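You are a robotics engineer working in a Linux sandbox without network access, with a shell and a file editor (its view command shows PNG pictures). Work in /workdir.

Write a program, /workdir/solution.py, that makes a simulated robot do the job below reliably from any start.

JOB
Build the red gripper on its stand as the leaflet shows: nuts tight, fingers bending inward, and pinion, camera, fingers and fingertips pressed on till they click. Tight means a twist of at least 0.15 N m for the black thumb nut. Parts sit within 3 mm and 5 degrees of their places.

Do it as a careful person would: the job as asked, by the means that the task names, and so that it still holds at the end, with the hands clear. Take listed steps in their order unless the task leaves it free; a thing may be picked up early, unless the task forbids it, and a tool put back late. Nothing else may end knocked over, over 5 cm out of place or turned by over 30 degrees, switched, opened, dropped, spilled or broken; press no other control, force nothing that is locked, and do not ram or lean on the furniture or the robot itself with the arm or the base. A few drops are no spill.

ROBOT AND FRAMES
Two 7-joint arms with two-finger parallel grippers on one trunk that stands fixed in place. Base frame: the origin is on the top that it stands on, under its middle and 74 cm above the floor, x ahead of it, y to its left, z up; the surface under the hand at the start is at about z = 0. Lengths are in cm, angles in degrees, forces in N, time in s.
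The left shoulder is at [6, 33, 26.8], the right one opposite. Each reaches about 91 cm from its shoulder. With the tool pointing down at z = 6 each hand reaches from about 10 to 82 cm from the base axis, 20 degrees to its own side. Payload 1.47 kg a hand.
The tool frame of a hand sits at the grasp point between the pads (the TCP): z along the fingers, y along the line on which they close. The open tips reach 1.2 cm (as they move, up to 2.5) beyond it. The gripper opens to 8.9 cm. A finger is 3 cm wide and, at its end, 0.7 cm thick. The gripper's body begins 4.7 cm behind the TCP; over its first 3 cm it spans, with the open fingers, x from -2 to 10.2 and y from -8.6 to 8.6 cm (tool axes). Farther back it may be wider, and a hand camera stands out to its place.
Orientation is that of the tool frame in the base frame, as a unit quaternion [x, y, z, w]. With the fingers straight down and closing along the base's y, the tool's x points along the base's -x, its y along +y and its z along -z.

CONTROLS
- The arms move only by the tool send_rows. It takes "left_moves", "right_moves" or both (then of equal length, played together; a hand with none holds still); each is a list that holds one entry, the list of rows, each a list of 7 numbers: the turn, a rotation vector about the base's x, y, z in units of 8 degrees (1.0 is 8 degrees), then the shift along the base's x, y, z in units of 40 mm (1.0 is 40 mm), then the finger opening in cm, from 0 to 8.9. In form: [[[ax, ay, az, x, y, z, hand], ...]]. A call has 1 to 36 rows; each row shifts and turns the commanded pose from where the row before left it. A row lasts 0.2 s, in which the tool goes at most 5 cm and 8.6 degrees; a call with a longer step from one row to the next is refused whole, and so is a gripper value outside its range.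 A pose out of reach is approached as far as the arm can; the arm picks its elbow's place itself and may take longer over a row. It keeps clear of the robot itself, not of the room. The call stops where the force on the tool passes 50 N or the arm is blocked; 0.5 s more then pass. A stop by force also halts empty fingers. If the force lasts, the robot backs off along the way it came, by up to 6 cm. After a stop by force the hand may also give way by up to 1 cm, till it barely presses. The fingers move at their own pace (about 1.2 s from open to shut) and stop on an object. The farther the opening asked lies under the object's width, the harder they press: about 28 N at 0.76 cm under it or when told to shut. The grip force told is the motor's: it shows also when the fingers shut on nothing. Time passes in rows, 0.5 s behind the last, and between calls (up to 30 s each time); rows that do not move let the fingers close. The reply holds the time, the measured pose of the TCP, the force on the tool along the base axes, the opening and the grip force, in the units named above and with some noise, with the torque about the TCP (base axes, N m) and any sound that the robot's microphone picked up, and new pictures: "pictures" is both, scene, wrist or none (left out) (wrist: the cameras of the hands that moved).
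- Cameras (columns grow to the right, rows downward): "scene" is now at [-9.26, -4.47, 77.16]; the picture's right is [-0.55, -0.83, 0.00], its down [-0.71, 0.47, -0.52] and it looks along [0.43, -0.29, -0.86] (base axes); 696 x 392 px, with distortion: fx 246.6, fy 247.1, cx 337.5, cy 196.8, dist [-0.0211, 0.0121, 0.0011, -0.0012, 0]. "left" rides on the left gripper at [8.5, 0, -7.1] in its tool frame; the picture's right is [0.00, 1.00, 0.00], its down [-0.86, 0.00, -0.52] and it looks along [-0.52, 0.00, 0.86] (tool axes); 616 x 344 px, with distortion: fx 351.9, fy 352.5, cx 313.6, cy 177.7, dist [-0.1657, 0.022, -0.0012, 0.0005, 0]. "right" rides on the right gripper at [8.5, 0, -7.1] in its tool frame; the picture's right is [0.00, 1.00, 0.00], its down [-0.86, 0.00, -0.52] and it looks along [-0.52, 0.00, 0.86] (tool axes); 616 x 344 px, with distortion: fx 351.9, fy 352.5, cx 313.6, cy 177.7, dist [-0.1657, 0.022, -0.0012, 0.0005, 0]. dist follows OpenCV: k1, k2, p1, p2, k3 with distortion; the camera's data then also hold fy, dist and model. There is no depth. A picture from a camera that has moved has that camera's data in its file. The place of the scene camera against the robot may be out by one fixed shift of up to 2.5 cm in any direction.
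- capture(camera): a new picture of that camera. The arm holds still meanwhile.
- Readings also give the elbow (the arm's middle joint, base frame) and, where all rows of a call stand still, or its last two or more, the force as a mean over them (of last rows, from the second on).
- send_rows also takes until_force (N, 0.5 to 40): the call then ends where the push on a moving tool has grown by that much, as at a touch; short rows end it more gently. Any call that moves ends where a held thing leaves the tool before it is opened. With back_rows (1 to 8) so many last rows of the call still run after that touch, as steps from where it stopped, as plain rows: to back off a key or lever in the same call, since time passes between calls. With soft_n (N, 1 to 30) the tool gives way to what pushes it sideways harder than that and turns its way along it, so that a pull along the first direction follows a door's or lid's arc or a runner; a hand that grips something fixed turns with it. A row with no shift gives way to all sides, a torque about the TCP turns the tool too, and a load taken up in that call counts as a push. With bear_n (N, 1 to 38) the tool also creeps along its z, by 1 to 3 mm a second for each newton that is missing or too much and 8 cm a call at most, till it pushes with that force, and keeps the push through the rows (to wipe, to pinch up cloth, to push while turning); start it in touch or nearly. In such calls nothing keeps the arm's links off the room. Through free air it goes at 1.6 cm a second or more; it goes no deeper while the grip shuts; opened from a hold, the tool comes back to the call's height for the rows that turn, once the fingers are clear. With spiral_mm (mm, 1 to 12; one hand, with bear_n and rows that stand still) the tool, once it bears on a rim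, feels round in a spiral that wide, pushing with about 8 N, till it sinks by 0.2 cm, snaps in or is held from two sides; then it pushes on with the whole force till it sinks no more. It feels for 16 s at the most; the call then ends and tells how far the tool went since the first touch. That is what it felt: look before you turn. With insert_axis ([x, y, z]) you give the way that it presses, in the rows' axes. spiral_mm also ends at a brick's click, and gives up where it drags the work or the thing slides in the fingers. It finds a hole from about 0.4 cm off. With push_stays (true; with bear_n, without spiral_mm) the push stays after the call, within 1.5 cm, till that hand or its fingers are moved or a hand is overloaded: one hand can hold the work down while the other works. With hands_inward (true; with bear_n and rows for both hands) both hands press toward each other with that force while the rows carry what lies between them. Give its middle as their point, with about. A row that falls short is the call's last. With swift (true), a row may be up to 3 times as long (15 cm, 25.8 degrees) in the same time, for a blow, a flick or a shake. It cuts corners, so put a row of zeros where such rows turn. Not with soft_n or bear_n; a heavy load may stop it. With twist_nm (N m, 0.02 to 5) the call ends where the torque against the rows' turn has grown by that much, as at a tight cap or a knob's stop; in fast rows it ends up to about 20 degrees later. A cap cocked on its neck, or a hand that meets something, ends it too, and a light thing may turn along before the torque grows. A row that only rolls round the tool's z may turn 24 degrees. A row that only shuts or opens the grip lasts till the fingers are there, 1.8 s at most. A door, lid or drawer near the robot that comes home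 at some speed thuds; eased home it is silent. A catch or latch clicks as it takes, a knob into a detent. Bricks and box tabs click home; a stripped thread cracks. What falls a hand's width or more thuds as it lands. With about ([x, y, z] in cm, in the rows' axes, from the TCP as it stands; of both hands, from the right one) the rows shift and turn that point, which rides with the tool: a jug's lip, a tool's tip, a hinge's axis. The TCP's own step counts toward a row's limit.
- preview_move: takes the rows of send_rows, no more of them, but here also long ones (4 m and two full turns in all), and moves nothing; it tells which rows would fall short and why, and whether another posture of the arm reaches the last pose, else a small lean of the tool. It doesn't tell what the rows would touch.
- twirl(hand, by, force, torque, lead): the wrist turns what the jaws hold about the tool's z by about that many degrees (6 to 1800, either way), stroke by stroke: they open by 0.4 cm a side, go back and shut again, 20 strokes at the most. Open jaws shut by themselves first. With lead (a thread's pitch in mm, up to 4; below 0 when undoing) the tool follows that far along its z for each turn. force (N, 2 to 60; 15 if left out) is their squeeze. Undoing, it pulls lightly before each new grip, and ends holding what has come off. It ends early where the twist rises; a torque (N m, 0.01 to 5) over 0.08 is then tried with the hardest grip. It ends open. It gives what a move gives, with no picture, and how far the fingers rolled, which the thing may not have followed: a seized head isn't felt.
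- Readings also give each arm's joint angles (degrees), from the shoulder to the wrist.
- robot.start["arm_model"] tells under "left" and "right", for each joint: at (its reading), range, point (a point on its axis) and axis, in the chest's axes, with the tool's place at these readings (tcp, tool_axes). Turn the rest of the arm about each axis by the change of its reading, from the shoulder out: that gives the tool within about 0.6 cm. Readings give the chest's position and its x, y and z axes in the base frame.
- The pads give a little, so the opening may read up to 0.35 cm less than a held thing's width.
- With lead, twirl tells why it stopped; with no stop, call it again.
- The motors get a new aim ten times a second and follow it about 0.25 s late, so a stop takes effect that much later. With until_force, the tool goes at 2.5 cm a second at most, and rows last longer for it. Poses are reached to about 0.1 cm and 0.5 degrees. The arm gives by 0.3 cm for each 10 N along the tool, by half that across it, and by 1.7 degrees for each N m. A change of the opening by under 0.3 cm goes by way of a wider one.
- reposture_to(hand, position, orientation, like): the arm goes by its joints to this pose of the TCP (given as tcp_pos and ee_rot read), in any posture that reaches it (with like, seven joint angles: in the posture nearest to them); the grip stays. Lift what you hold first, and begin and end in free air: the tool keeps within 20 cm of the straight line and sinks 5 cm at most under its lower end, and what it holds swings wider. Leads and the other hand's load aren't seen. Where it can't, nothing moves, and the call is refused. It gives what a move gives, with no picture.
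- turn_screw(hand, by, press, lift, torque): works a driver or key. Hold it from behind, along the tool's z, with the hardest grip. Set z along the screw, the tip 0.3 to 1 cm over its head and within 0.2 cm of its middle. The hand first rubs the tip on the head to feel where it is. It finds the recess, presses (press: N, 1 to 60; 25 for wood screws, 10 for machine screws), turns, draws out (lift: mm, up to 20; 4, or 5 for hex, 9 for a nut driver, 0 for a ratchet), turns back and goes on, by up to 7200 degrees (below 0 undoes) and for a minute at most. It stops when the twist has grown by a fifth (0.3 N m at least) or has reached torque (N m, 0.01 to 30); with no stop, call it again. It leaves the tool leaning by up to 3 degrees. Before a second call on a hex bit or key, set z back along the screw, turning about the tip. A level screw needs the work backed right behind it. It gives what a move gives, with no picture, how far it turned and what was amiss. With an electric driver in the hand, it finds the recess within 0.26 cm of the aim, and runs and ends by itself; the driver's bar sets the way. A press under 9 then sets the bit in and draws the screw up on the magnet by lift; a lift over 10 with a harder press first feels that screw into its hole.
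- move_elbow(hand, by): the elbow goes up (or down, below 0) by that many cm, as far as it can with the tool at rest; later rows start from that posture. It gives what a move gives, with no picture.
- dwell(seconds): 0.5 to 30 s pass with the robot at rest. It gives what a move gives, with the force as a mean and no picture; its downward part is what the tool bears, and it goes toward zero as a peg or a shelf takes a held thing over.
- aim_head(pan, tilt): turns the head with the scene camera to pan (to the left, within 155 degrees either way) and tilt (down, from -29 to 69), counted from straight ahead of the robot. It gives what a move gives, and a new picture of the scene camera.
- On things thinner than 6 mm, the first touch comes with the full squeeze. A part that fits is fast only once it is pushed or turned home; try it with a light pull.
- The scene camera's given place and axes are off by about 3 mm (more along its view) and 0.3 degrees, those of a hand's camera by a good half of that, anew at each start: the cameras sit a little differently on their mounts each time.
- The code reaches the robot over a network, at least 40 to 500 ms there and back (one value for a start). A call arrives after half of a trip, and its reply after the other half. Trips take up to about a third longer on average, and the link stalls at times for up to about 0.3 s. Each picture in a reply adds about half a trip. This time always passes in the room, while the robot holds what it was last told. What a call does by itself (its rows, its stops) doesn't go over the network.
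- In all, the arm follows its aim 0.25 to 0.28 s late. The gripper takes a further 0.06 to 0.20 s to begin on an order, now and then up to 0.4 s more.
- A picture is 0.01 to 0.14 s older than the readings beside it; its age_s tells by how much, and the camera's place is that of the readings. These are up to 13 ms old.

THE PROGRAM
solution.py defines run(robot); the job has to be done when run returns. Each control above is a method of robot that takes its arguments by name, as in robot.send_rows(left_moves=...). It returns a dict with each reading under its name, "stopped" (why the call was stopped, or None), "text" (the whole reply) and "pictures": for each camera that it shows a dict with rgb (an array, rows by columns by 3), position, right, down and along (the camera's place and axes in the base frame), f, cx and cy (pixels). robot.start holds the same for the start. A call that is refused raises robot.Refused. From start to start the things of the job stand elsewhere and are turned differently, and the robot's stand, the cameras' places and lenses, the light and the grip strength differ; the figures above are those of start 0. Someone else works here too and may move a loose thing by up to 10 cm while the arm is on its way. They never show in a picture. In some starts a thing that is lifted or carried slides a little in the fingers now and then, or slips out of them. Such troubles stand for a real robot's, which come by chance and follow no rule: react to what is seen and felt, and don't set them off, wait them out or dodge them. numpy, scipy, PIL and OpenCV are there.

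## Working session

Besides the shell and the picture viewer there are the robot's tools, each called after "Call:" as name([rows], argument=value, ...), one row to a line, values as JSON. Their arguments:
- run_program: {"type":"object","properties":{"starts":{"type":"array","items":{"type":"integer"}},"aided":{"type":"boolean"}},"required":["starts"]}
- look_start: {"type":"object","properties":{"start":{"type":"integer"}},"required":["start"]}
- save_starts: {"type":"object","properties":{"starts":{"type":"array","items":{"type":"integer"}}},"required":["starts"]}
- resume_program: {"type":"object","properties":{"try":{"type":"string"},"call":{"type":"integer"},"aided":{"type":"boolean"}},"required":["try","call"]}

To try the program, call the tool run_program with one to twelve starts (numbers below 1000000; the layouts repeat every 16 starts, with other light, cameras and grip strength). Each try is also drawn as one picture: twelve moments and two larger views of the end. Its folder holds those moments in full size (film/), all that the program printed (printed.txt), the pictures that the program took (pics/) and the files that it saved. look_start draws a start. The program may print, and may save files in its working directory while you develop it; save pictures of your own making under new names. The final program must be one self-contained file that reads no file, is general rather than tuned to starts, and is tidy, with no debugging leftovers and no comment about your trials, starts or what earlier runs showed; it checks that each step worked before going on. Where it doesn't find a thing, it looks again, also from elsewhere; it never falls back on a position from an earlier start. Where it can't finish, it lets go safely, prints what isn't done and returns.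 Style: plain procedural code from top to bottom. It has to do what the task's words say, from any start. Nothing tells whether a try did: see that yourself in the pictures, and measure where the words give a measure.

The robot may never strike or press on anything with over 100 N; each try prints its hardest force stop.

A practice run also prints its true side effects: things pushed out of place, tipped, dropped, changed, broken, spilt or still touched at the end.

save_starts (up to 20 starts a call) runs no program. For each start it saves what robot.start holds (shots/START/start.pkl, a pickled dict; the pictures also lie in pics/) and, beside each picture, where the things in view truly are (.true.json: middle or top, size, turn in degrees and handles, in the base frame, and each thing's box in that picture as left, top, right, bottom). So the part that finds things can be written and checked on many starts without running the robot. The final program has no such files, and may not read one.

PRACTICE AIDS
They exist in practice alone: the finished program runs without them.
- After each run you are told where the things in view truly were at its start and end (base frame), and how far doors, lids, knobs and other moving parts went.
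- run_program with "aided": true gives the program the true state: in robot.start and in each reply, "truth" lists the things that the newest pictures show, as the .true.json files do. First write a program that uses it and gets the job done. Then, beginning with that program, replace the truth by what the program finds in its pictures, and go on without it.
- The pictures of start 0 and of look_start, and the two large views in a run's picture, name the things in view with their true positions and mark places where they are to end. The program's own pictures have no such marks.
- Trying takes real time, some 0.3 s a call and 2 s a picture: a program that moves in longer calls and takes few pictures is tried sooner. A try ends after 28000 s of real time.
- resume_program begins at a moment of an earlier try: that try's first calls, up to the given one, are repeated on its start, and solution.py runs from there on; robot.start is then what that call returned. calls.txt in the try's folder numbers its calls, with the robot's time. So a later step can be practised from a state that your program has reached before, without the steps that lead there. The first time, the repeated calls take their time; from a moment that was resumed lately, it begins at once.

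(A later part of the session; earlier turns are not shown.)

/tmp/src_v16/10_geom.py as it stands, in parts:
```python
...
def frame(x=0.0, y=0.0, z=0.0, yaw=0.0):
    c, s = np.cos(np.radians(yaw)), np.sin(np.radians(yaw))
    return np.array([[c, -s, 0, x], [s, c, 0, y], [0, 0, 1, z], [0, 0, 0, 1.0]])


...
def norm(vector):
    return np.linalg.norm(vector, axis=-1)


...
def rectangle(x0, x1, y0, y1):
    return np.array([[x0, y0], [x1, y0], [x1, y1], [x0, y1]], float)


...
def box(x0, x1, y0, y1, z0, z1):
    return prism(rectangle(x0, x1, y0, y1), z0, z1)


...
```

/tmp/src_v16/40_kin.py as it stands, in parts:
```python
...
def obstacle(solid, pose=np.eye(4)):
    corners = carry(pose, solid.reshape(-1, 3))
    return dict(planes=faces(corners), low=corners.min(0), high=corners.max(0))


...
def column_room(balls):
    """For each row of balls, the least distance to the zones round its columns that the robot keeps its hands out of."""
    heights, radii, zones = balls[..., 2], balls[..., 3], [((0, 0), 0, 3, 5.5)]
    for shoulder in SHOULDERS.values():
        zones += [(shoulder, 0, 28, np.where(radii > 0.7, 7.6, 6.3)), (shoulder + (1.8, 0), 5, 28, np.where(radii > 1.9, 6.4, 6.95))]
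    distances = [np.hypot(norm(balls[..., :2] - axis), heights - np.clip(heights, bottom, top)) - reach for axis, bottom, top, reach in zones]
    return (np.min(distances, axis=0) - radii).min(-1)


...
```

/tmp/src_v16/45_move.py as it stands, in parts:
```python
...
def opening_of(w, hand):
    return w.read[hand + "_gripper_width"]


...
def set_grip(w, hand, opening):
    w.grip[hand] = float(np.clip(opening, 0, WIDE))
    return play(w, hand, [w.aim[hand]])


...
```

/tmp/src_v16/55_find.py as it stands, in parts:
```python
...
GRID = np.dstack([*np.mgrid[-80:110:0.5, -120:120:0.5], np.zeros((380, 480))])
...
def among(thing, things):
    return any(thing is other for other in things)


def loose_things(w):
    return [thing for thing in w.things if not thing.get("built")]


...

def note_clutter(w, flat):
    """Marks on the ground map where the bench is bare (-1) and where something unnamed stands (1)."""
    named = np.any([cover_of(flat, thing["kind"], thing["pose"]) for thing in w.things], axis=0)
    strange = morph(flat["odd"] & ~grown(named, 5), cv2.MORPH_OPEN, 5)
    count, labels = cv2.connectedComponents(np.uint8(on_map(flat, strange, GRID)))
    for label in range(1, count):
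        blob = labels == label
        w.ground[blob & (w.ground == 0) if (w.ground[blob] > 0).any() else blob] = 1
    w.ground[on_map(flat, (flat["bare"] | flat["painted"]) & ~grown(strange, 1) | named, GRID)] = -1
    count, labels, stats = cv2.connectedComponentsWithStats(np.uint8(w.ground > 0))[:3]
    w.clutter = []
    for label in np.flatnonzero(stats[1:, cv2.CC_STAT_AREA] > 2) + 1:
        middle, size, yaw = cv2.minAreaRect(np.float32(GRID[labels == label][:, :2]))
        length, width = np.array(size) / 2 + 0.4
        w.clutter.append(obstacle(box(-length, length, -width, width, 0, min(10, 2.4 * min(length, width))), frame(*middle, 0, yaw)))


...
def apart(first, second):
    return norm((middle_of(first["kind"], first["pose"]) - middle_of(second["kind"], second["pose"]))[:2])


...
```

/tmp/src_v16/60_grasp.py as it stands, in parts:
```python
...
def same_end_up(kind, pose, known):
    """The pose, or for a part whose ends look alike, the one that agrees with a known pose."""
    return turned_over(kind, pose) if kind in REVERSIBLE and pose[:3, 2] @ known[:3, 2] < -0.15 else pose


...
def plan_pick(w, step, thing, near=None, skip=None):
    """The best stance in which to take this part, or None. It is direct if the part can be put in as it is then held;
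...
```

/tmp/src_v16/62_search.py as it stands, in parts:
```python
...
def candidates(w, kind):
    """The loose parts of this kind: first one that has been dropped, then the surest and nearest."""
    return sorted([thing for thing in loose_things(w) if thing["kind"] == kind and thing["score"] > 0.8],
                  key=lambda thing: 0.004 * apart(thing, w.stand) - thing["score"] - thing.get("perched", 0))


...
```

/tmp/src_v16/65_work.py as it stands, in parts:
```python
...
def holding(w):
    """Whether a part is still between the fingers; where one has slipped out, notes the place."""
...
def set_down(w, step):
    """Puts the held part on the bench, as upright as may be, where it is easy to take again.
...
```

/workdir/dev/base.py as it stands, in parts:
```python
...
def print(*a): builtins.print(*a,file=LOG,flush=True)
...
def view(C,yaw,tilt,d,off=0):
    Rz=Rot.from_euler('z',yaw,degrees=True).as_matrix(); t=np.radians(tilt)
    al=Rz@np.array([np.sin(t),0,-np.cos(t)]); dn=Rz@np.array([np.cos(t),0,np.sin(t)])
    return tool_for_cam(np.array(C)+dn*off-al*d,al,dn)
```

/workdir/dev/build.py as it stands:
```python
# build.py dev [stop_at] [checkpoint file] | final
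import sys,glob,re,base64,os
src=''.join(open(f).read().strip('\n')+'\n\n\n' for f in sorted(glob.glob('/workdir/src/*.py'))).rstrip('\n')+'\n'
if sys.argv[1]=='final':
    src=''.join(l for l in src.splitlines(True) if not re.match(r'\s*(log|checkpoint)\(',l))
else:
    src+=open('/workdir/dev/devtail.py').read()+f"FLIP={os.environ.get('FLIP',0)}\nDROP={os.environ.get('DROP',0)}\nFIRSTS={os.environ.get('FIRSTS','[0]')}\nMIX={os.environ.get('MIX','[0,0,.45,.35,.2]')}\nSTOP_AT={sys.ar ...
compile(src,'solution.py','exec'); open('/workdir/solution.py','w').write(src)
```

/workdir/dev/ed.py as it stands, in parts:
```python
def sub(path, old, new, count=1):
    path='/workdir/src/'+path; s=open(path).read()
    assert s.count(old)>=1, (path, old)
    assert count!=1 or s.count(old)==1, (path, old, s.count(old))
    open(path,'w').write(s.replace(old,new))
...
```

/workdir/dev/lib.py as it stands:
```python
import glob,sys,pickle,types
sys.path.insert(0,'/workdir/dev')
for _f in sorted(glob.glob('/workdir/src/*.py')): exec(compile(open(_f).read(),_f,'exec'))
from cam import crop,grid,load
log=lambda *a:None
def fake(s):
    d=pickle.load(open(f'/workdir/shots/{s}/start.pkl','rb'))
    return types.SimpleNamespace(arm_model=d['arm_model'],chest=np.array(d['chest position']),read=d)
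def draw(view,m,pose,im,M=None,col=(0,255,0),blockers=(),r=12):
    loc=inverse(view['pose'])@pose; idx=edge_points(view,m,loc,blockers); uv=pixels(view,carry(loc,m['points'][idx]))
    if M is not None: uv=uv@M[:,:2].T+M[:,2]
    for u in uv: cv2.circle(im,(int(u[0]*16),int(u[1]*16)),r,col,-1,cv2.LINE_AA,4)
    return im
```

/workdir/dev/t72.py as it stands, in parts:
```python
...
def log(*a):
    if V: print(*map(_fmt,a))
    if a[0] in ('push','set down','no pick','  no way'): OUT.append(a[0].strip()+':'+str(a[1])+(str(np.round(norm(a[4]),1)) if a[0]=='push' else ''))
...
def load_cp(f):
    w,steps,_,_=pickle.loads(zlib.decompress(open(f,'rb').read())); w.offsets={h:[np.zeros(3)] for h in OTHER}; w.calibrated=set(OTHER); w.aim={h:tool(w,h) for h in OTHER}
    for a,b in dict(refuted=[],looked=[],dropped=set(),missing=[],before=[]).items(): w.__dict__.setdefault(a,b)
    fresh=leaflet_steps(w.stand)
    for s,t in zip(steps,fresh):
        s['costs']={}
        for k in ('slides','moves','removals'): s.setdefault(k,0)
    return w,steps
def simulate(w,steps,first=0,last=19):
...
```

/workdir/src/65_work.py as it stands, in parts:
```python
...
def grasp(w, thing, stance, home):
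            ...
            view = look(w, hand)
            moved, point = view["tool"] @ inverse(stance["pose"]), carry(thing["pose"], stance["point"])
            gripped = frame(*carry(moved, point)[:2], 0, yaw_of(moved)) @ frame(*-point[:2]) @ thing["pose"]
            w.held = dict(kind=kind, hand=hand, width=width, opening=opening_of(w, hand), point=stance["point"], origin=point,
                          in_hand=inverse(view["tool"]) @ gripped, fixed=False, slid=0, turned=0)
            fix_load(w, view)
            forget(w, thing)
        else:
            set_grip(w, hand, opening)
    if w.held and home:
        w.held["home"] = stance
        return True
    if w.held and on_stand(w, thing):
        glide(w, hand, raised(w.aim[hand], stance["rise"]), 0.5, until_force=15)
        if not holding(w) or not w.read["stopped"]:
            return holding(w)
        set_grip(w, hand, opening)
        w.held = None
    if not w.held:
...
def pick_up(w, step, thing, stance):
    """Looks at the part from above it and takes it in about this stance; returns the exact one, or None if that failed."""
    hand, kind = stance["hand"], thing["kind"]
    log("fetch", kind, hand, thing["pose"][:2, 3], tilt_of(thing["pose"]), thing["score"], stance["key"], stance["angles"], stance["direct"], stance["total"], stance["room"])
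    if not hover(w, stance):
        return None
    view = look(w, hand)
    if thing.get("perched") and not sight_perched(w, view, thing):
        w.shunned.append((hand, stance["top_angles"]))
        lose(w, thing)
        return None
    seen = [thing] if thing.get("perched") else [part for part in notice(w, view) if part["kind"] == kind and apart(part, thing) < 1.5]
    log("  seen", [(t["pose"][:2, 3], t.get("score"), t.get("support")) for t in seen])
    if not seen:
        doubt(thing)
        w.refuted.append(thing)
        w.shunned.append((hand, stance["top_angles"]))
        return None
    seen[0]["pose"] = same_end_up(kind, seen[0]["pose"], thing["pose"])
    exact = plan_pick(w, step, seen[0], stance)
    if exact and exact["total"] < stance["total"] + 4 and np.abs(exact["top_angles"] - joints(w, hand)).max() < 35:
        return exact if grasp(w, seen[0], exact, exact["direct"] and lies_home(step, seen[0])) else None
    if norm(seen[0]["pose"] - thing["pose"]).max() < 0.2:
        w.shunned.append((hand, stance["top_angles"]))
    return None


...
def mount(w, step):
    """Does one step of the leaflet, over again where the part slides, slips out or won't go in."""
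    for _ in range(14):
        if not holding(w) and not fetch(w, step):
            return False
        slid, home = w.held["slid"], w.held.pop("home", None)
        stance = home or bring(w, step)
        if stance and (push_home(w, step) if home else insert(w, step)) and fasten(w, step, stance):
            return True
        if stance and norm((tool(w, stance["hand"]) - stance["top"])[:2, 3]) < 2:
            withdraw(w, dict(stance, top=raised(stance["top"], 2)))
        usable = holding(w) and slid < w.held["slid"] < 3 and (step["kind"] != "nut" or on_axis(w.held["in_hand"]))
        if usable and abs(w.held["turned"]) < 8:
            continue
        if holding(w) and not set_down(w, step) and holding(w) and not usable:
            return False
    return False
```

View /workdir/runs/040_start262/film.png

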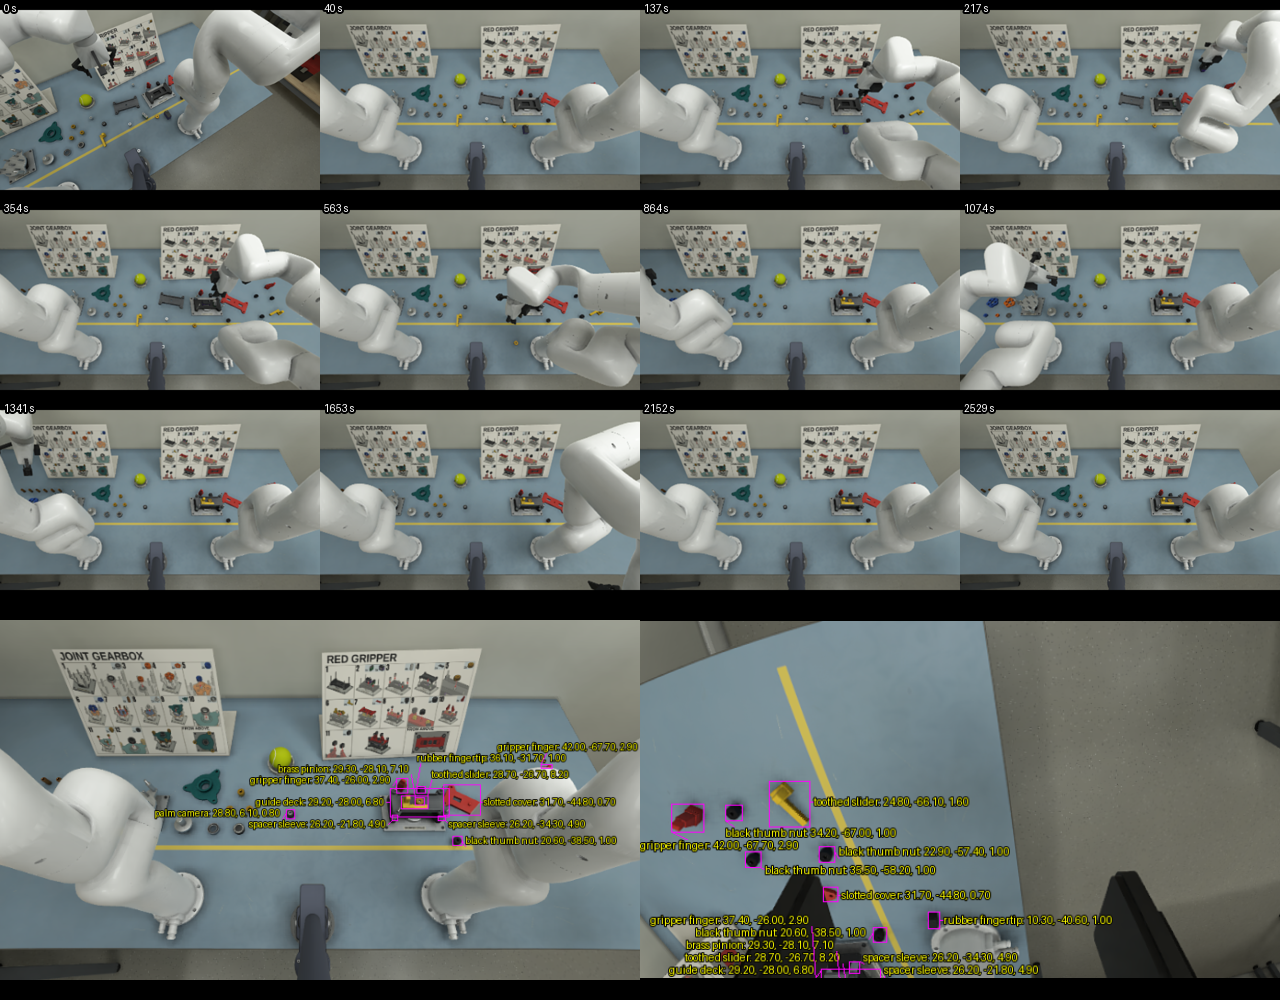

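```bash
cd /workdir && sed -n 1,40p dev/t72.py; ls runs/040_start262 | tr '\n' ' '
```

```text
# offline planner simulation from a checkpoint: t72.py cpfile[:from[:to]] ...
exec(open('/workdir/dev/lib.py').read())
import zlib,time,os
np.set_printoptions(precision=1,suppress=True,linewidth=200)
N=[0]; WID=[None]; OUT=[]; V=os.environ.get('V')
def _fmt(a):
    if isinstance(a,(float,np.floating)): return f'{a:.2f}'
    if isinstance(a,(list,tuple)): return '('+' '.join(map(_fmt,a))+')'
    return str(a.round().astype(int)) if isinstance(a,np.ndarray) and a.shape==(7,) else str(a)
def log(*a):
    if V: print(*map(_fmt,a))
    if a[0] in ('push','set down','no pick','  no way'): OUT.append(a[0].strip()+':'+str(a[1])+(str(np.round(norm(a[4]),1)) if a[0]=='push' else ''))
def put(w,h,pose,a):
    w.read.update({h+'_tcp_pos':pose[:3,3].copy(),h+'_ee_rot':Rotation.from_matrix(pose[:3,:3]).as_quat(),h+'_joint angles':np.array(a),'stopped':None,h+'_grasp_force':0,h+'_wrist_force':0}); w.aim[h]=pose; N[0]+=1
def jump(w,h,pose,a): put(w,h,pose,a); return True
def kept_out(w,h,p):
    P=placed_balls(p[None],hand_balls(opening_of(w,h)))[0]; P=P[(P[:,3]<1.9)&(P[:,2]<26)]
    return len(P) and min((np.hypot(norm(P[:,:2]-s-[1.8,0]),np.maximum(0,5-P[:,2]))-P[:,3]).min() for s in SHOULDERS.values())<6.85
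def play(w,h,poses,**k):
    a=joints(w,h); last=w.aim[h]
    for p in poses:
        if 'until_force' in k and kept_out(w,h,p): OUT.append('BODY'); break
        a=postures(w,h,p,seed=a)[0][0]; last=p
    put(w,h,last,a); w.read[h+'_gripper_width']=max(w.grip[h],w.held['width'] if w.held and w.held['hand']==h else 0, WID[0] if WID[0] and w.grip[h]<WID[0] else 0); return w.read
_grasp=grasp
def grasp(w,thing,stance,home):
    WID[0]=stance['width']
    try: return _grasp(w,thing,stance,home)
    finally: WID[0]=None
def look(w,h): return dict(tool=tool(w,h))
def notice(w,v):
    seen=[t for t in loose_things(w) if norm((t['pose']-v['tool'])[:2,3])<20]
    for t in seen: t['sharpness']=15
    return seen
def load_moved(w,v,s): return False
def fix_load(w,v): pass
def stand_views(w,h): return []
def look_for(w,kind): OUT.append('LOOKFOR-'+kind); return False
def insert(w,step): return True
def fasten(w,step,stance):
calls.txt cp0_39.pkl cp1_70.pkl cp2_112.pkl cp3_135.pkl cp4_158.pkl cp5_182.pkl cp6_206.pkl cp7_230.pkl cp8_277.pkl cp9_299.pkl film film.png log.txt pics printed.txt solution.py texts.txt views.pkl views326.pkl views650.pkl views957.pkl 
```

```bash
cd /workdir && sed -n 40,70p dev/t72.py; cat > dev/t97.py <<'EOF'
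exec(open('/workdir/dev/t72.py').read().split("if __name__")[0].split("for arg in sys.argv")[0])
w,steps,k=load_cp('runs/040_start262/cp9_299.pkl')
th=[t for t in loose_things(w) if t['kind']=='slider']
for t in th:
    print(t['pose'], t['score'], t['sharpness'])
    c=t['pose'][:3,3]
    for name,L in (('fixed',w.fixed),('clutter',w.clutter)):
        for o in L:
            d=np.maximum(0,np.maximum(o['low']-c,c-o['high']))
            if norm(d)<15: print(name,o['low'],o['high'])
    for o in loose_things(w):
        if norm(o['pose'][:3,3]-c)<15: print(o['kind'],o['pose'][:3,3],o['score'])
    print(plan_pick(w,steps[9],t))
print([(o['low'],o['high']) for o in w.fixed[13:]])
EOF
python3 dev/t97.py 2>&1 | tail -40
```

```text
def fasten(w,step,stance):
    w.held=None; step.update(pose=goal_of(step),built=True); add_thing(w,step); return True
def load_cp(f):
    w,steps,_,_=pickle.loads(zlib.decompress(open(f,'rb').read())); w.offsets={h:[np.zeros(3)] for h in OTHER}; w.calibrated=set(OTHER); w.aim={h:tool(w,h) for h in OTHER}
    for a,b in dict(refuted=[],looked=[],dropped=set(),missing=[],before=[]).items(): w.__dict__.setdefault(a,b)
    fresh=leaflet_steps(w.stand)
    for s,t in zip(steps,fresh):
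        s['costs']={}
        for k in ('slides','moves','removals'): s.setdefault(k,0)
    return w,steps
def simulate(w,steps,first=0,last=19):
    out=''
    for n,step in enumerate(steps):
        if step.get('built') or n>last: continue
        w.shunned=[]; OUT.clear(); n0=N[0]
        if n<first:
            L=candidates(w,step['kind'])
            if L: forget(w,L[0])
            step.update(pose=goal_of(step),built=True); add_thing(w,step); continue
        if V: print('== step',n,step['kind'])
        ok=mount(w,step)
        if OUT or not ok: out+=f"\n   {n} {step['kind']} {'' if ok else 'FAILED '}{N[0]-n0} calls: "+' '.join(OUT)
        if not ok: w.held=None; step.update(pose=goal_of(step),built=True); add_thing(w,step)
    return out
if __name__=='__main__':
  for arg in sys.argv[1:]:
    f,*r=arg.split(':'); f=f if f.endswith('.pkl') else glob.glob(f'/workdir/runs/{f}/cp0_*.pkl')[0]
    w,steps=load_cp(f); t0=time.time(); N[0]=0
    out=simulate(w,steps,*map(int,r)); print(f.split('/')[-2],f'{N[0]} calls {time.time()-t0:.0f}s',out,flush=True)
Traceback (most recent call last):
  File "/workdir/dev/t97.py", line 2, in <module>
    w,steps,k=load_cp('runs/040_start262/cp9_299.pkl')
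    ^^^^^^^^^
ValueError: not enough values to unpack (expected 3, got 2)
```

```bash
cd /workdir && sed -i 's/w,steps,k=/w,steps=/' dev/t97.py && python3 dev/t97.py 2>&1 | tail -40
```

```text
[[ -0.4  -0.9   0.   25.4]
 [  0.9  -0.4   0.  -68.4]
 [  0.    0.    1.    0. ]
 [  0.    0.    0.    1. ]] 0.9590828952382646 7.748732489175514
clutter [ -6.9 -91.3   0. ] [ 65.3 -64.6  10. ]
nut [ 35.5 -58.    0. ] 1.295098461358269
nut [ 22.9 -57.1   0. ] 1.3091369670739912
slider [ 25.4 -68.4   0. ] 0.9590828952382646
nut [ 34.4 -67.    0. ] 1.2973489479309401
None
[(array([  70.4, -303.5,  -10. ]), array([402.6, 299.4, 300. ])), (array([ 47.2, -45.3,   0. ]), array([68.9, -1.6, 27. ])), (array([49.1, 26. ,  0. ]), array([68.2, 68.6, 27. ]))]
```

```bash
cd /workdir && cat >> dev/t97.py <<'EOF'
img=np.uint8(np.where(w.ground>0,255,np.where(w.ground<0,110,0)))
img=cv2.cvtColor(img,cv2.COLOR_GRAY2BGR)
for o in w.clutter:
    a=((o['low'][:2]-GRID[0,0,:2])*2).astype(int); b=((o['high'][:2]-GRID[0,0,:2])*2).astype(int)
    cv2.rectangle(img,(a[1],a[0]),(b[1],b[0]),(0,0,255),1)
cv2.imwrite('/tmp/ground262.png',cv2.resize(img[::-1,::-1],None,fx=2,fy=2,interpolation=cv2.INTER_NEAREST))
print(w.bounds, w.bench)
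EOF
python3 dev/t97.py 2>&1 | tail -7; cat src/50_bench.py
```

```text
None
[(array([  70.4, -303.5,  -10. ]), array([402.6, 299.4, 300. ])), (array([ 47.2, -45.3,   0. ]), array([68.9, -1.6, 27. ])), (array([49.1, 26. ,  0. ]), array([68.2, 68.6, 27. ]))]
[[-140.8   -6.6]
 [  89.7   75. ]] [[-0.  1.  0.  0.]
 [-1. -0.  0.  0.]
 [ 0.  0.  1.  0.]
 [ 0.  0.  0.  1.]]
# ---------------------------------------------------------------- the bench, the wall and the leaflets

def shades(rgb, blur):
    """Brightness and two colour differences, all as logarithms."""
    red, green, blue = np.moveaxis(np.log(cv2.GaussianBlur(rgb.astype(np.float32), (0, 0), blur) + 8), -1, 0)
    return np.dstack([(red + green + blue) / 3, blue - red, green - (red + blue) / 2])


def past_arms(view, points):
    """Which of these points aren't behind an arm in a picture of the head's camera."""
    eye = view["pose"][:3, 3]
    rays = (points - eye) / norm(points - eye)[..., None]
    return np.all([(norm(np.cross(ball[:3] - eye, rays)) > ball[3]) | (rays @ (ball[:3] - eye) < 0) for ball in view.get("arms", ())], axis=0)


def find_bench(w):
    """The bench's frame (y toward the wall) and its bounds, from the head's camera."""
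    pictures = [w.robot.start["pictures"]["scene"]]
    pictures += [order(w, "aim_head", pan=pan, tilt=62)["pictures"]["scene"] for pan in (60, -60, 0)]
    w.overviews = [overview(w, picture) for picture in pictures]
    grid = np.dstack([*np.mgrid[-70:131, -140:141], np.zeros((201, 281))])
    front = (norm(grid - [15, 0, 0]) < 25) & (grid[..., 0] > 3)
    spots = [project(view, grid) for view in w.overviews]
    maps = [sample(shades(view["rgb"], 1.2), at) for view, at in zip(w.overviews, spots)]
    seen = [in_picture(view, at) & (carry(inverse(view["pose"]), grid)[..., 2] > 20) & past_arms(view, grid) & (shade[..., 0] < 5.45)
            for view, at, shade in zip(w.overviews, spots, maps)]
    near = np.vstack([shade[front & inside] for shade, inside in zip(maps, seen)])
    colour = np.median(near[near[:, 1] > np.percentile(near[:, 1], 55)], axis=0)
    w.bench_shade = {None: colour}
    votes = sum(inside * np.where((np.abs(shade - colour) < [0.55, 0.11, 0.05]).all(-1), 1, -0.6)
                for shade, inside in zip(maps, seen))
    top = cv2.morphologyEx(np.uint8(votes > 0), cv2.MORPH_OPEN, np.ones((3, 3), np.uint8))
    labels, stats = cv2.connectedComponentsWithStats(cv2.dilate(top, np.ones((5, 5), np.uint8)))[1:3]
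    points = grid[(top > 0) & (stats[labels, cv2.CC_STAT_AREA] > 500)]
    points = points + np.random.default_rng(0).uniform(-0.5, 0.5, points.shape)
    yaws = np.arange(-170, -10, 0.5)
    rows = [np.histogram(points @ frame(yaw=yaw)[:3, 1], np.arange(-200, 200))[0] for yaw in yaws]
    w.bench = frame(yaw=yaws[(np.diff(rows) ** 2).sum(1).argmax()])
    w.bounds, local = np.percentile(carry(inverse(w.bench), points)[:, :2], [0.15, 99.85], axis=0), carry(inverse(w.bench), grid)
    evidence = np.where(top > 0, 1, -0.1 * (votes < 0)) * (np.abs(local[..., 1] - w.bounds[:, 1].mean()) < np.ptp(w.bounds[:, 1]) / 2)
    for end, side in enumerate((-1, 1)):
        beyond = np.histogram(side * (local[..., 0] - w.bounds[end, 0]), np.arange(70), weights=evidence)[0]
        w.bounds[end, 0] += side * np.cumsum(np.r_[0, beyond - 1]).argmax()
    w.fixed.append(obstacle(box(-300, 300, w.bounds[1, 1] - 2, 400, -10, 300), w.bench))


def on_bench(w, points, margin=0.0):
    local = carry(inverse(w.bench), points)[..., :2]
    return ((local > w.bounds[0] + margin) & (local < w.bounds[1] - margin)).all(-1)


def clear_sight(w, view, points):
    """Which of these points the view shows, not hidden by the fingers, the robot or the leaflets."""
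    local = carry(inverse(view["pose"]), points)
    shown = in_picture(view, pixels(view, local), 12) & (local[:, 2] > 3) & (np.abs(local[:, :2]).max(1) < 1.3 * local[:, 2])
    for planes, pose in view["blockers"]:
        back = inverse(pose)
        shown[shown] = ~hidden(planes, carry(back, local[shown]), back[:3, 3], 0.5)
    shown[shown] = ~hidden([thing["planes"] for thing in w.fixed], points[shown], view["pose"][:3, 3], 0.5)
    return shown


def viewpoints(w, hand, height, turns):
    """Free poses from which the hand's camera looks steeply down, with the arm's angles."""
    poses = np.array([frame(*SHOULDERS[hand], height, bearing) @ frame(radius, 0, 0, 180 + turn) @ DOWN @ nudge(turn=(0, 18, 0))
                      for bearing in range(-150, 151, 15) for radius in (26, 36, 46, 56, 66) for turn in turns])
    poses = poses[on_bench(w, poses[:, :3, 3], -12)]
    angles, spare = postures(w, hand, poses)
    poses, angles = poses[spare > 4], angles[spare > 4]
    obstacles = surroundings(w)
    free = np.minimum(gaps(arm_balls(w, hand, angles)[1][:, 1:], obstacles), gaps(placed_balls(poses, hand_balls(WIDE)), obstacles)) > 2.5
    return list(zip(poses[free], angles[free]))


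def outlooks(w, hand, height, cells, turns):
    """The hand's viewpoints at this height, each with those of the cells that it shows from above."""
    blank = dict(make_view(w.robot.start["pictures"][hand], np.eye(4)), blockers=[(finger_solids(WIDE), inverse(MOUNT))])
    options = []
    for pose, angles in viewpoints(w, hand, height, turns):
        eye = pose @ MOUNT
        steep = norm(cells[:, :2] - eye[:2, 3]) < 0.9 * eye[2, 3]
        steep[steep] = clear_sight(w, dict(blank, pose=eye), cells[steep])
        options.append((pose, angles, steep))
    return options


def sweep(w, height, cells, turns=(0, 80, -80), enough=8):
    """Looks down on these cells of the bench with both hands, while a view would show enough new ones; yields each view."""
    options = {hand: outlooks(w, hand, height, cells, turns) for hand in OTHER}
    wanted, hand = np.ones(len(cells), bool), w.busy or "left"
    own = {hand: (norm(cells[:, :2] - SHOULDERS[hand]) < norm(cells[:, :2] - SHOULDERS[OTHER[hand]]) + 10) for hand in OTHER}
    for hand, share in ((hand, own[hand]), (OTHER[hand], True), (hand, True)):
        while options[hand]:
            gains = np.array([(steep & wanted & share).sum() for pose, angles, steep in options[hand]])
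            effort = np.array([np.abs((angles - joints(w, hand)) * [1, 1, 1, 1, 1, 1, 0.5]).max() for pose, angles, steep in options[hand]])
            if gains.max() < enough:
                break
            pose, angles, steep = options[hand].pop((gains / (120 + effort) * (gains >= enough)).argmax())
            use_arm(w, hand)
            if travel(w, hand, pose, angles):
                wanted &= ~steep
                yield look(w, hand)


def bench_cells(w):
    """Points 3 cm apart all over that part of the bench which the arms can reach."""
    cells = np.dstack([*np.mgrid[-70:100:3, -110:111:3], np.full((57, 74), 1.0)]).reshape(-1, 3)
    reach = np.min([norm(cells[:, :2] - shoulder) for shoulder in SHOULDERS.values()], axis=0)
    return cells[on_bench(w, cells, 1) & (reach < 76) & (depth_in([thing["planes"] for thing in w.fixed], cells) > 1)]
```

View /tmp/ground262.png

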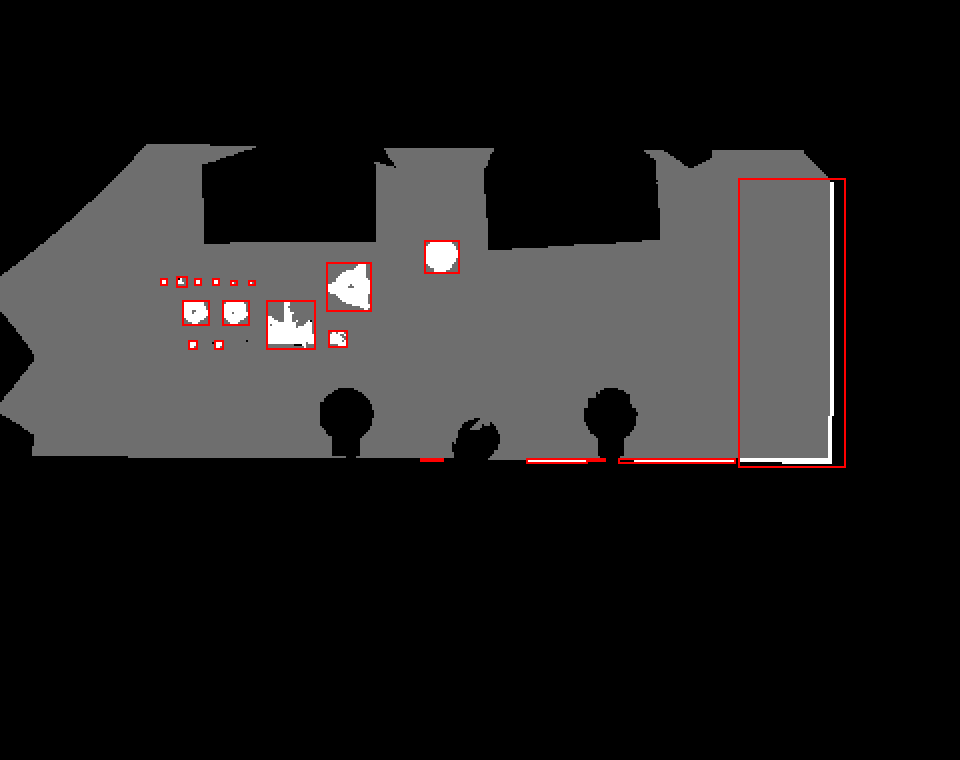

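```bash
cd /workdir && cp -r src /tmp/src_v16b && cat > /tmp/e1.py <<'EOF'
exec(open('/workdir/dev/ed.py').read())
sub('55_find.py','''def note_clutter(w, flat):
''','''def lumps_over(spots):
    """Boxes over these spots of the ground map; a big one that they fill poorly is cut in two."""
    middle, size, yaw = cv2.minAreaRect(np.float32(spots))
    length, width = np.array(size) / 2 + 0.4
    if max(length, width) > 5 and len(spots) / 16 < 0.35 * length * width:
        ahead = (spots - middle) @ frame(yaw=yaw)[:2, int(width > length)] > 0
        return lumps_over(spots[ahead]) + lumps_over(spots[~ahead])
    return [obstacle(box(-length, length, -width, width, 0, min(10, 2.4 * min(length, width))), frame(*middle, 0, yaw))]


def note_clutter(w, flat):
''')
sub('55_find.py','''    w.clutter = []
    for label in np.flatnonzero(stats[1:, cv2.CC_STAT_AREA] > 2) + 1:
        middle, size, yaw = cv2.minAreaRect(np.float32(GRID[labels == label][:, :2]))
        length, width = np.array(size) / 2 + 0.4
        w.clutter.append(obstacle(box(-length, length, -width, width, 0, min(10, 2.4 * min(length, width))), frame(*middle, 0, yaw)))
''','''    w.clutter = [lump for label in np.flatnonzero(stats[1:, cv2.CC_STAT_AREA] > 2) + 1 for lump in lumps_over(GRID[labels == label][:, :2])]
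''')
sub(W,'''        else:
            set_grip(w, hand, opening)
    if w.held and home:''','''        else:
            set_grip(w, hand, max(opening, opening_of(w, hand) + 0.7))
            if not thing.get("perched"):
                w.refuted.append(thing)
    if w.held and home:''')
sub(W,'''    seen[0]["pose"] = same_end_up(kind, seen[0]["pose"], thing["pose"])
''','''    if "base" in step and not among(seen[0], candidates(w, kind)[:w.wanted.count(kind)]):
        log("  outranked")
        return None
    seen[0]["pose"] = same_end_up(kind, seen[0]["pose"], thing["pose"])
''')
sub(W,'''        if usable and abs(w.held["turned"]) < 8:
            continue
        if holding(w) and not set_down(w, step) and holding(w) and not usable:
            return False
''','''        if holding(w) and not (usable and abs(w.held["turned"]) < 8):
            set_down(w, step)
''')
sub('62_search.py','''    return sorted([thing for thing in loose_things(w) if thing["kind"] == kind and thing["score"] > 0.8],
                  key=lambda thing: 0.004 * apart(thing, w.stand) - thing["score"] - thing.get("perched", 0))
''','''    remoteness = lambda thing: 0.004 * apart(thing, w.stand) + 0.008 * max(0, apart(thing, w.stand) - 60)
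    return sorted([thing for thing in loose_things(w) if thing["kind"] == kind and thing["score"] > 0.8],
                  key=lambda thing: remoteness(thing) - thing["score"] - thing.get("perched", 0))
''')
EOF
python3 /tmp/e1.py; cat dev/lib.py | head; cat > dev/t98.py <<'EOF'
exec(open('/workdir/dev/t72.py').read().split("if __name__")[0])
# lumps before/after splitting, and the parts' distances from the stand
for f in sorted(glob.glob('/workdir/runs/040_start*/cp0_*.pkl')):
    w,steps=load_cp(f)
    count, labels, stats = cv2.connectedComponentsWithStats(np.uint8(w.ground > 0))[:3]
    new=[lump for label in np.flatnonzero(stats[1:, cv2.CC_STAT_AREA] > 2) + 1 for lump in lumps_over(GRID[labels == label][:, :2])]
    big=lambda L:[(tuple((o['high']-o['low']).round().astype(int))) for o in L if np.sort((o['high']-o['low'])[:2])[0]>15]
    ds=sorted([(round(apart(t,w.stand)),t['kind'],round(t['score'],2)) for t in loose_things(w) if t['score']>0.8])
    print(f.split('/')[-2],len(w.clutter),len(new),[tuple(map(int,b)) for b in big(w.clutter)],[tuple(map(int,b)) for b in big(new)],[(a,b,float(c)) for a,b,c in ds if a>45])
w,steps=load_cp('/workdir/runs/040_start262/cp9_299.pkl')
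count, labels, stats = cv2.connectedComponentsWithStats(np.uint8(w.ground > 0))[:3]
w.clutter=[lump for label in np.flatnonzero(stats[1:, cv2.CC_STAT_AREA] > 2) + 1 for lump in lumps_over(GRID[labels == label][:, :2])]
print(simulate(w,steps,9,10))
EOF
python3 dev/build.py dev; time python3 dev/t98.py
```

```text
import glob,sys,pickle,types
sys.path.insert(0,'/workdir/dev')
for _f in sorted(glob.glob('/workdir/src/*.py')): exec(compile(open(_f).read(),_f,'exec'))
from cam import crop,grid,load
log=lambda *a:None
def fake(s):
    d=pickle.load(open(f'/workdir/shots/{s}/start.pkl','rb'))
    return types.SimpleNamespace(arm_model=d['arm_model'],chest=np.array(d['chest position']),read=d)
def draw(view,m,pose,im,M=None,col=(0,255,0),blockers=(),r=12):
    loc=inverse(view['pose'])@pose; idx=edge_points(view,m,loc,blockers); uv=pixels(view,carry(loc,m['points'][idx]))
040_start256 16 16 [] [] [(48, 'fingertip', 0.87), (49, 'brass nut', 1.27), (51, 'brass nut', 1.29), (56, 'driver', 1.07), (87, 'camera', 1.51)]
040_start257 14 14 [] [] [(49, 'brass nut', 1.34), (49, 'fingertip', 0.91), (51, 'brass nut', 1.38), (55, 'driver', 1.11), (87, 'camera', 1.13)]
040_start258 11 11 [] [] [(48, 'fingertip', 0.88), (49, 'brass nut', 1.33), (51, 'brass nut', 1.27), (55, 'driver', 0.95), (87, 'camera', 1.03)]
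040_start259 16 16 [] [] [(47, 'fingertip', 0.86), (49, 'brass nut', 1.37), (49, 'fingertip', 0.86), (51, 'brass nut', 1.38), (55, 'fingertip', 0.96), (87, 'camera', 0.86)]
040_start260 13 13 [(16, 16, 10)] [(16, 16, 10)] [(46, 'brass nut', 1.36), (49, 'brass nut', 1.3), (51, 'brass nut', 1.4), (55, 'driver', 0.87), (56, 'nut', 0.89), (88, 'camera', 1.13)]
040_start261 7 7 [(24, 24, 2)] [(24, 24, 2)] [(46, 'brass nut', 1.39), (49, 'brass nut', 1.28), (51, 'brass nut', 1.38), (56, 'driver', 1.03)]
040_start262 18 22 [(72, 27, 10)] [] [(46, 'brass nut', 1.34), (48, 'fingertip', 0.93), (49, 'brass nut', 1.34), (51, 'brass nut', 1.34), (55, 'fingertip', 1.0), (71, 'driver', 0.85), (80, 'driver', 0.98), (88, 'camera', 1.51)]
040_start263 5 5 [] [] [(46, 'brass nut', 1.34), (48, 'fingertip', 0.98), (49, 'brass nut', 1.32), (51, 'brass nut', 1.29), (55, 'driver', 1.06)]
040_start264 4 4 [] [] [(46, 'brass nut', 1.33), (48, 'nut', 0.87), (49, 'brass nut', 1.28), (51, 'brass nut', 1.3), (56, 'driver', 1.08)]
040_start265 13 13 [] [] [(48, 'fingertip', 0.91), (49, 'brass nut', 1.22), (51, 'brass nut', 1.34), (55, 'fingertip', 0.89), (94, 'sleeve', 0.99), (99, 'sleeve', 1.05)]
040_start266 10 10 [(20, 20, 4), (15, 15, 2), (38, 38, 3)] [(20, 20, 4), (15, 15, 2), (38, 38, 3)] [(46, 'brass nut', 1.36), (48, 'fingertip', 0.87), (49, 'brass nut', 1.33), (51, 'brass nut', 1.29), (56, 'driver', 1.03)]
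040_start267 15 15 [] [] [(49, 'brass nut', 1.35), (51, 'brass nut', 1.36), (55, 'nut', 0.94)]

real	0m2.879s
user	0m2.882s
sys	0m0.109s
```

```bash
cd /workdir && sed -i "s/        w.shunned=\[\]; OUT.clear(); n0=N\[0\]/        w.shunned=[]; OUT.clear(); n0=N[0]; w.wanted=[o['kind'] for o in steps if not o.get('built')]/" dev/t72.py && (timeout 100 python3 dev/t72.py 040_start256 & timeout 100 python3 dev/t72.py 040_start262; wait); python3 dev/build.py final && python3 dev/lint.py; cp -r src /tmp/src_v17; wc -l solution.py; grep -n "log(\|checkpoint\|traceback\|pickle\|open(" solution.py | grep -v "np.log" | head; head -30 solution.py
```

```text
040_start256 173 calls 65s 
   3 sleeve 17 calls: set down:sleeve
   8 slider 17 calls: set down:slider
   13 nut 18 calls: set down:nut
040_start262 142 calls 65s 
   1 servo 17 calls: set down:servo
   8 slider 6 calls: no pick:slider
   9 slider FAILED 0 calls: no pick:slider LOOKFOR-slider LOOKFOR-slider
   14 nut FAILED 0 calls: no pick:nut no pick:nut LOOKFOR-nut LOOKFOR-nut
   17 finger FAILED 0 calls: no pick:finger no pick:finger LOOKFOR-finger LOOKFOR-finger
   18 fingertip 18 calls: push:fingertip8.4
keys never read []
long lines [(505, 142), (769, 142)]
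2710 lines
2709 solution.py
import re
from itertools import product
from types import SimpleNamespace

import cv2
import numpy as np
from scipy.sparse.csgraph import dijkstra
from scipy.spatial import ConvexHull
from scipy.spatial.transform import Rotation


# ---------------------------------------------------------------- frames (4 x 4 matrices; cm and degrees)

def frame(x=0.0, y=0.0, z=0.0, yaw=0.0):
    c, s = np.cos(np.radians(yaw)), np.sin(np.radians(yaw))
    return np.array([[c, -s, 0, x], [s, c, 0, y], [0, 0, 1, z], [0, 0, 0, 1.0]])


def nudge(shift=(0, 0, 0), turn=(0, 0, 0)):
    pose = np.eye(4)
    pose[:3, :3] = cv2.Rodrigues(np.radians(np.array(turn, float)))[0]
    pose[:3, 3] = shift
    return pose


def inverse(pose):
    back = np.eye(4)
    back[:3, :3] = pose[:3, :3].T
    back[:3, 3] = -pose[:3, 3] @ pose[:3, :3]
    return back
```

```bash
cd /workdir && sed -n '505p;769p' solution.py && cat > /tmp/e2.py <<'EOF'
exec(open('/workdir/dev/ed.py').read())
sub('55_find.py','''    w.clutter = [lump for label in np.flatnonzero(stats[1:, cv2.CC_STAT_AREA] > 2) + 1 for lump in lumps_over(GRID[labels == label][:, :2])]
''','''    w.clutter = [lump for label in range(1, count) if stats[label, cv2.CC_STAT_AREA] > 2
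                 for lump in lumps_over(GRID[labels == label][:, :2])]
''')
sub('40_kin.py','''    distances = [np.hypot(norm(balls[..., :2] - axis), heights - np.clip(heights, bottom, top)) - reach for axis, bottom, top, reach in zones]
''','''    distances = [np.hypot(norm(balls[..., :2] - axis), heights - np.clip(heights, bottom, top)) - reach
                 for axis, bottom, top, reach in zones]
''')
EOF
python3 /tmp/e2.py; python3 dev/build.py final && python3 dev/lint.py
```

```text
    distances = [np.hypot(norm(balls[..., :2] - axis), heights - np.clip(heights, bottom, top)) - reach for axis, bottom, top, reach in zones]
    return np.all([(norm(np.cross(ball[:3] - eye, rays)) > ball[3]) | (rays @ (ball[:3] - eye) < 0) for ball in view.get("arms", ())], axis=0)
keys never read []
long lines [(770, 142)]
2712 lines
```

```bash
cd /workdir && cat > /tmp/e3.py <<'EOF'
exec(open('/workdir/dev/ed.py').read())
sub('50_bench.py','''    return np.all([(norm(np.cross(ball[:3] - eye, rays)) > ball[3]) | (rays @ (ball[:3] - eye) < 0) for ball in view.get("arms", ())], axis=0)
''','''    return np.all([(norm(np.cross(ball[:3] - eye, rays)) > ball[3]) | (rays @ (ball[:3] - eye) < 0)
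                   for ball in view.get("arms", ())], axis=0)
''')
EOF
python3 /tmp/e3.py; python3 dev/build.py final && python3 dev/lint.py && python3 -c "import solution" && rm -rf /tmp/src_v17 && cp -r src /tmp/src_v17 && cp solution.py /tmp/solution_v17.py
```

```text
keys never read []
long lines []
2713 lines
```

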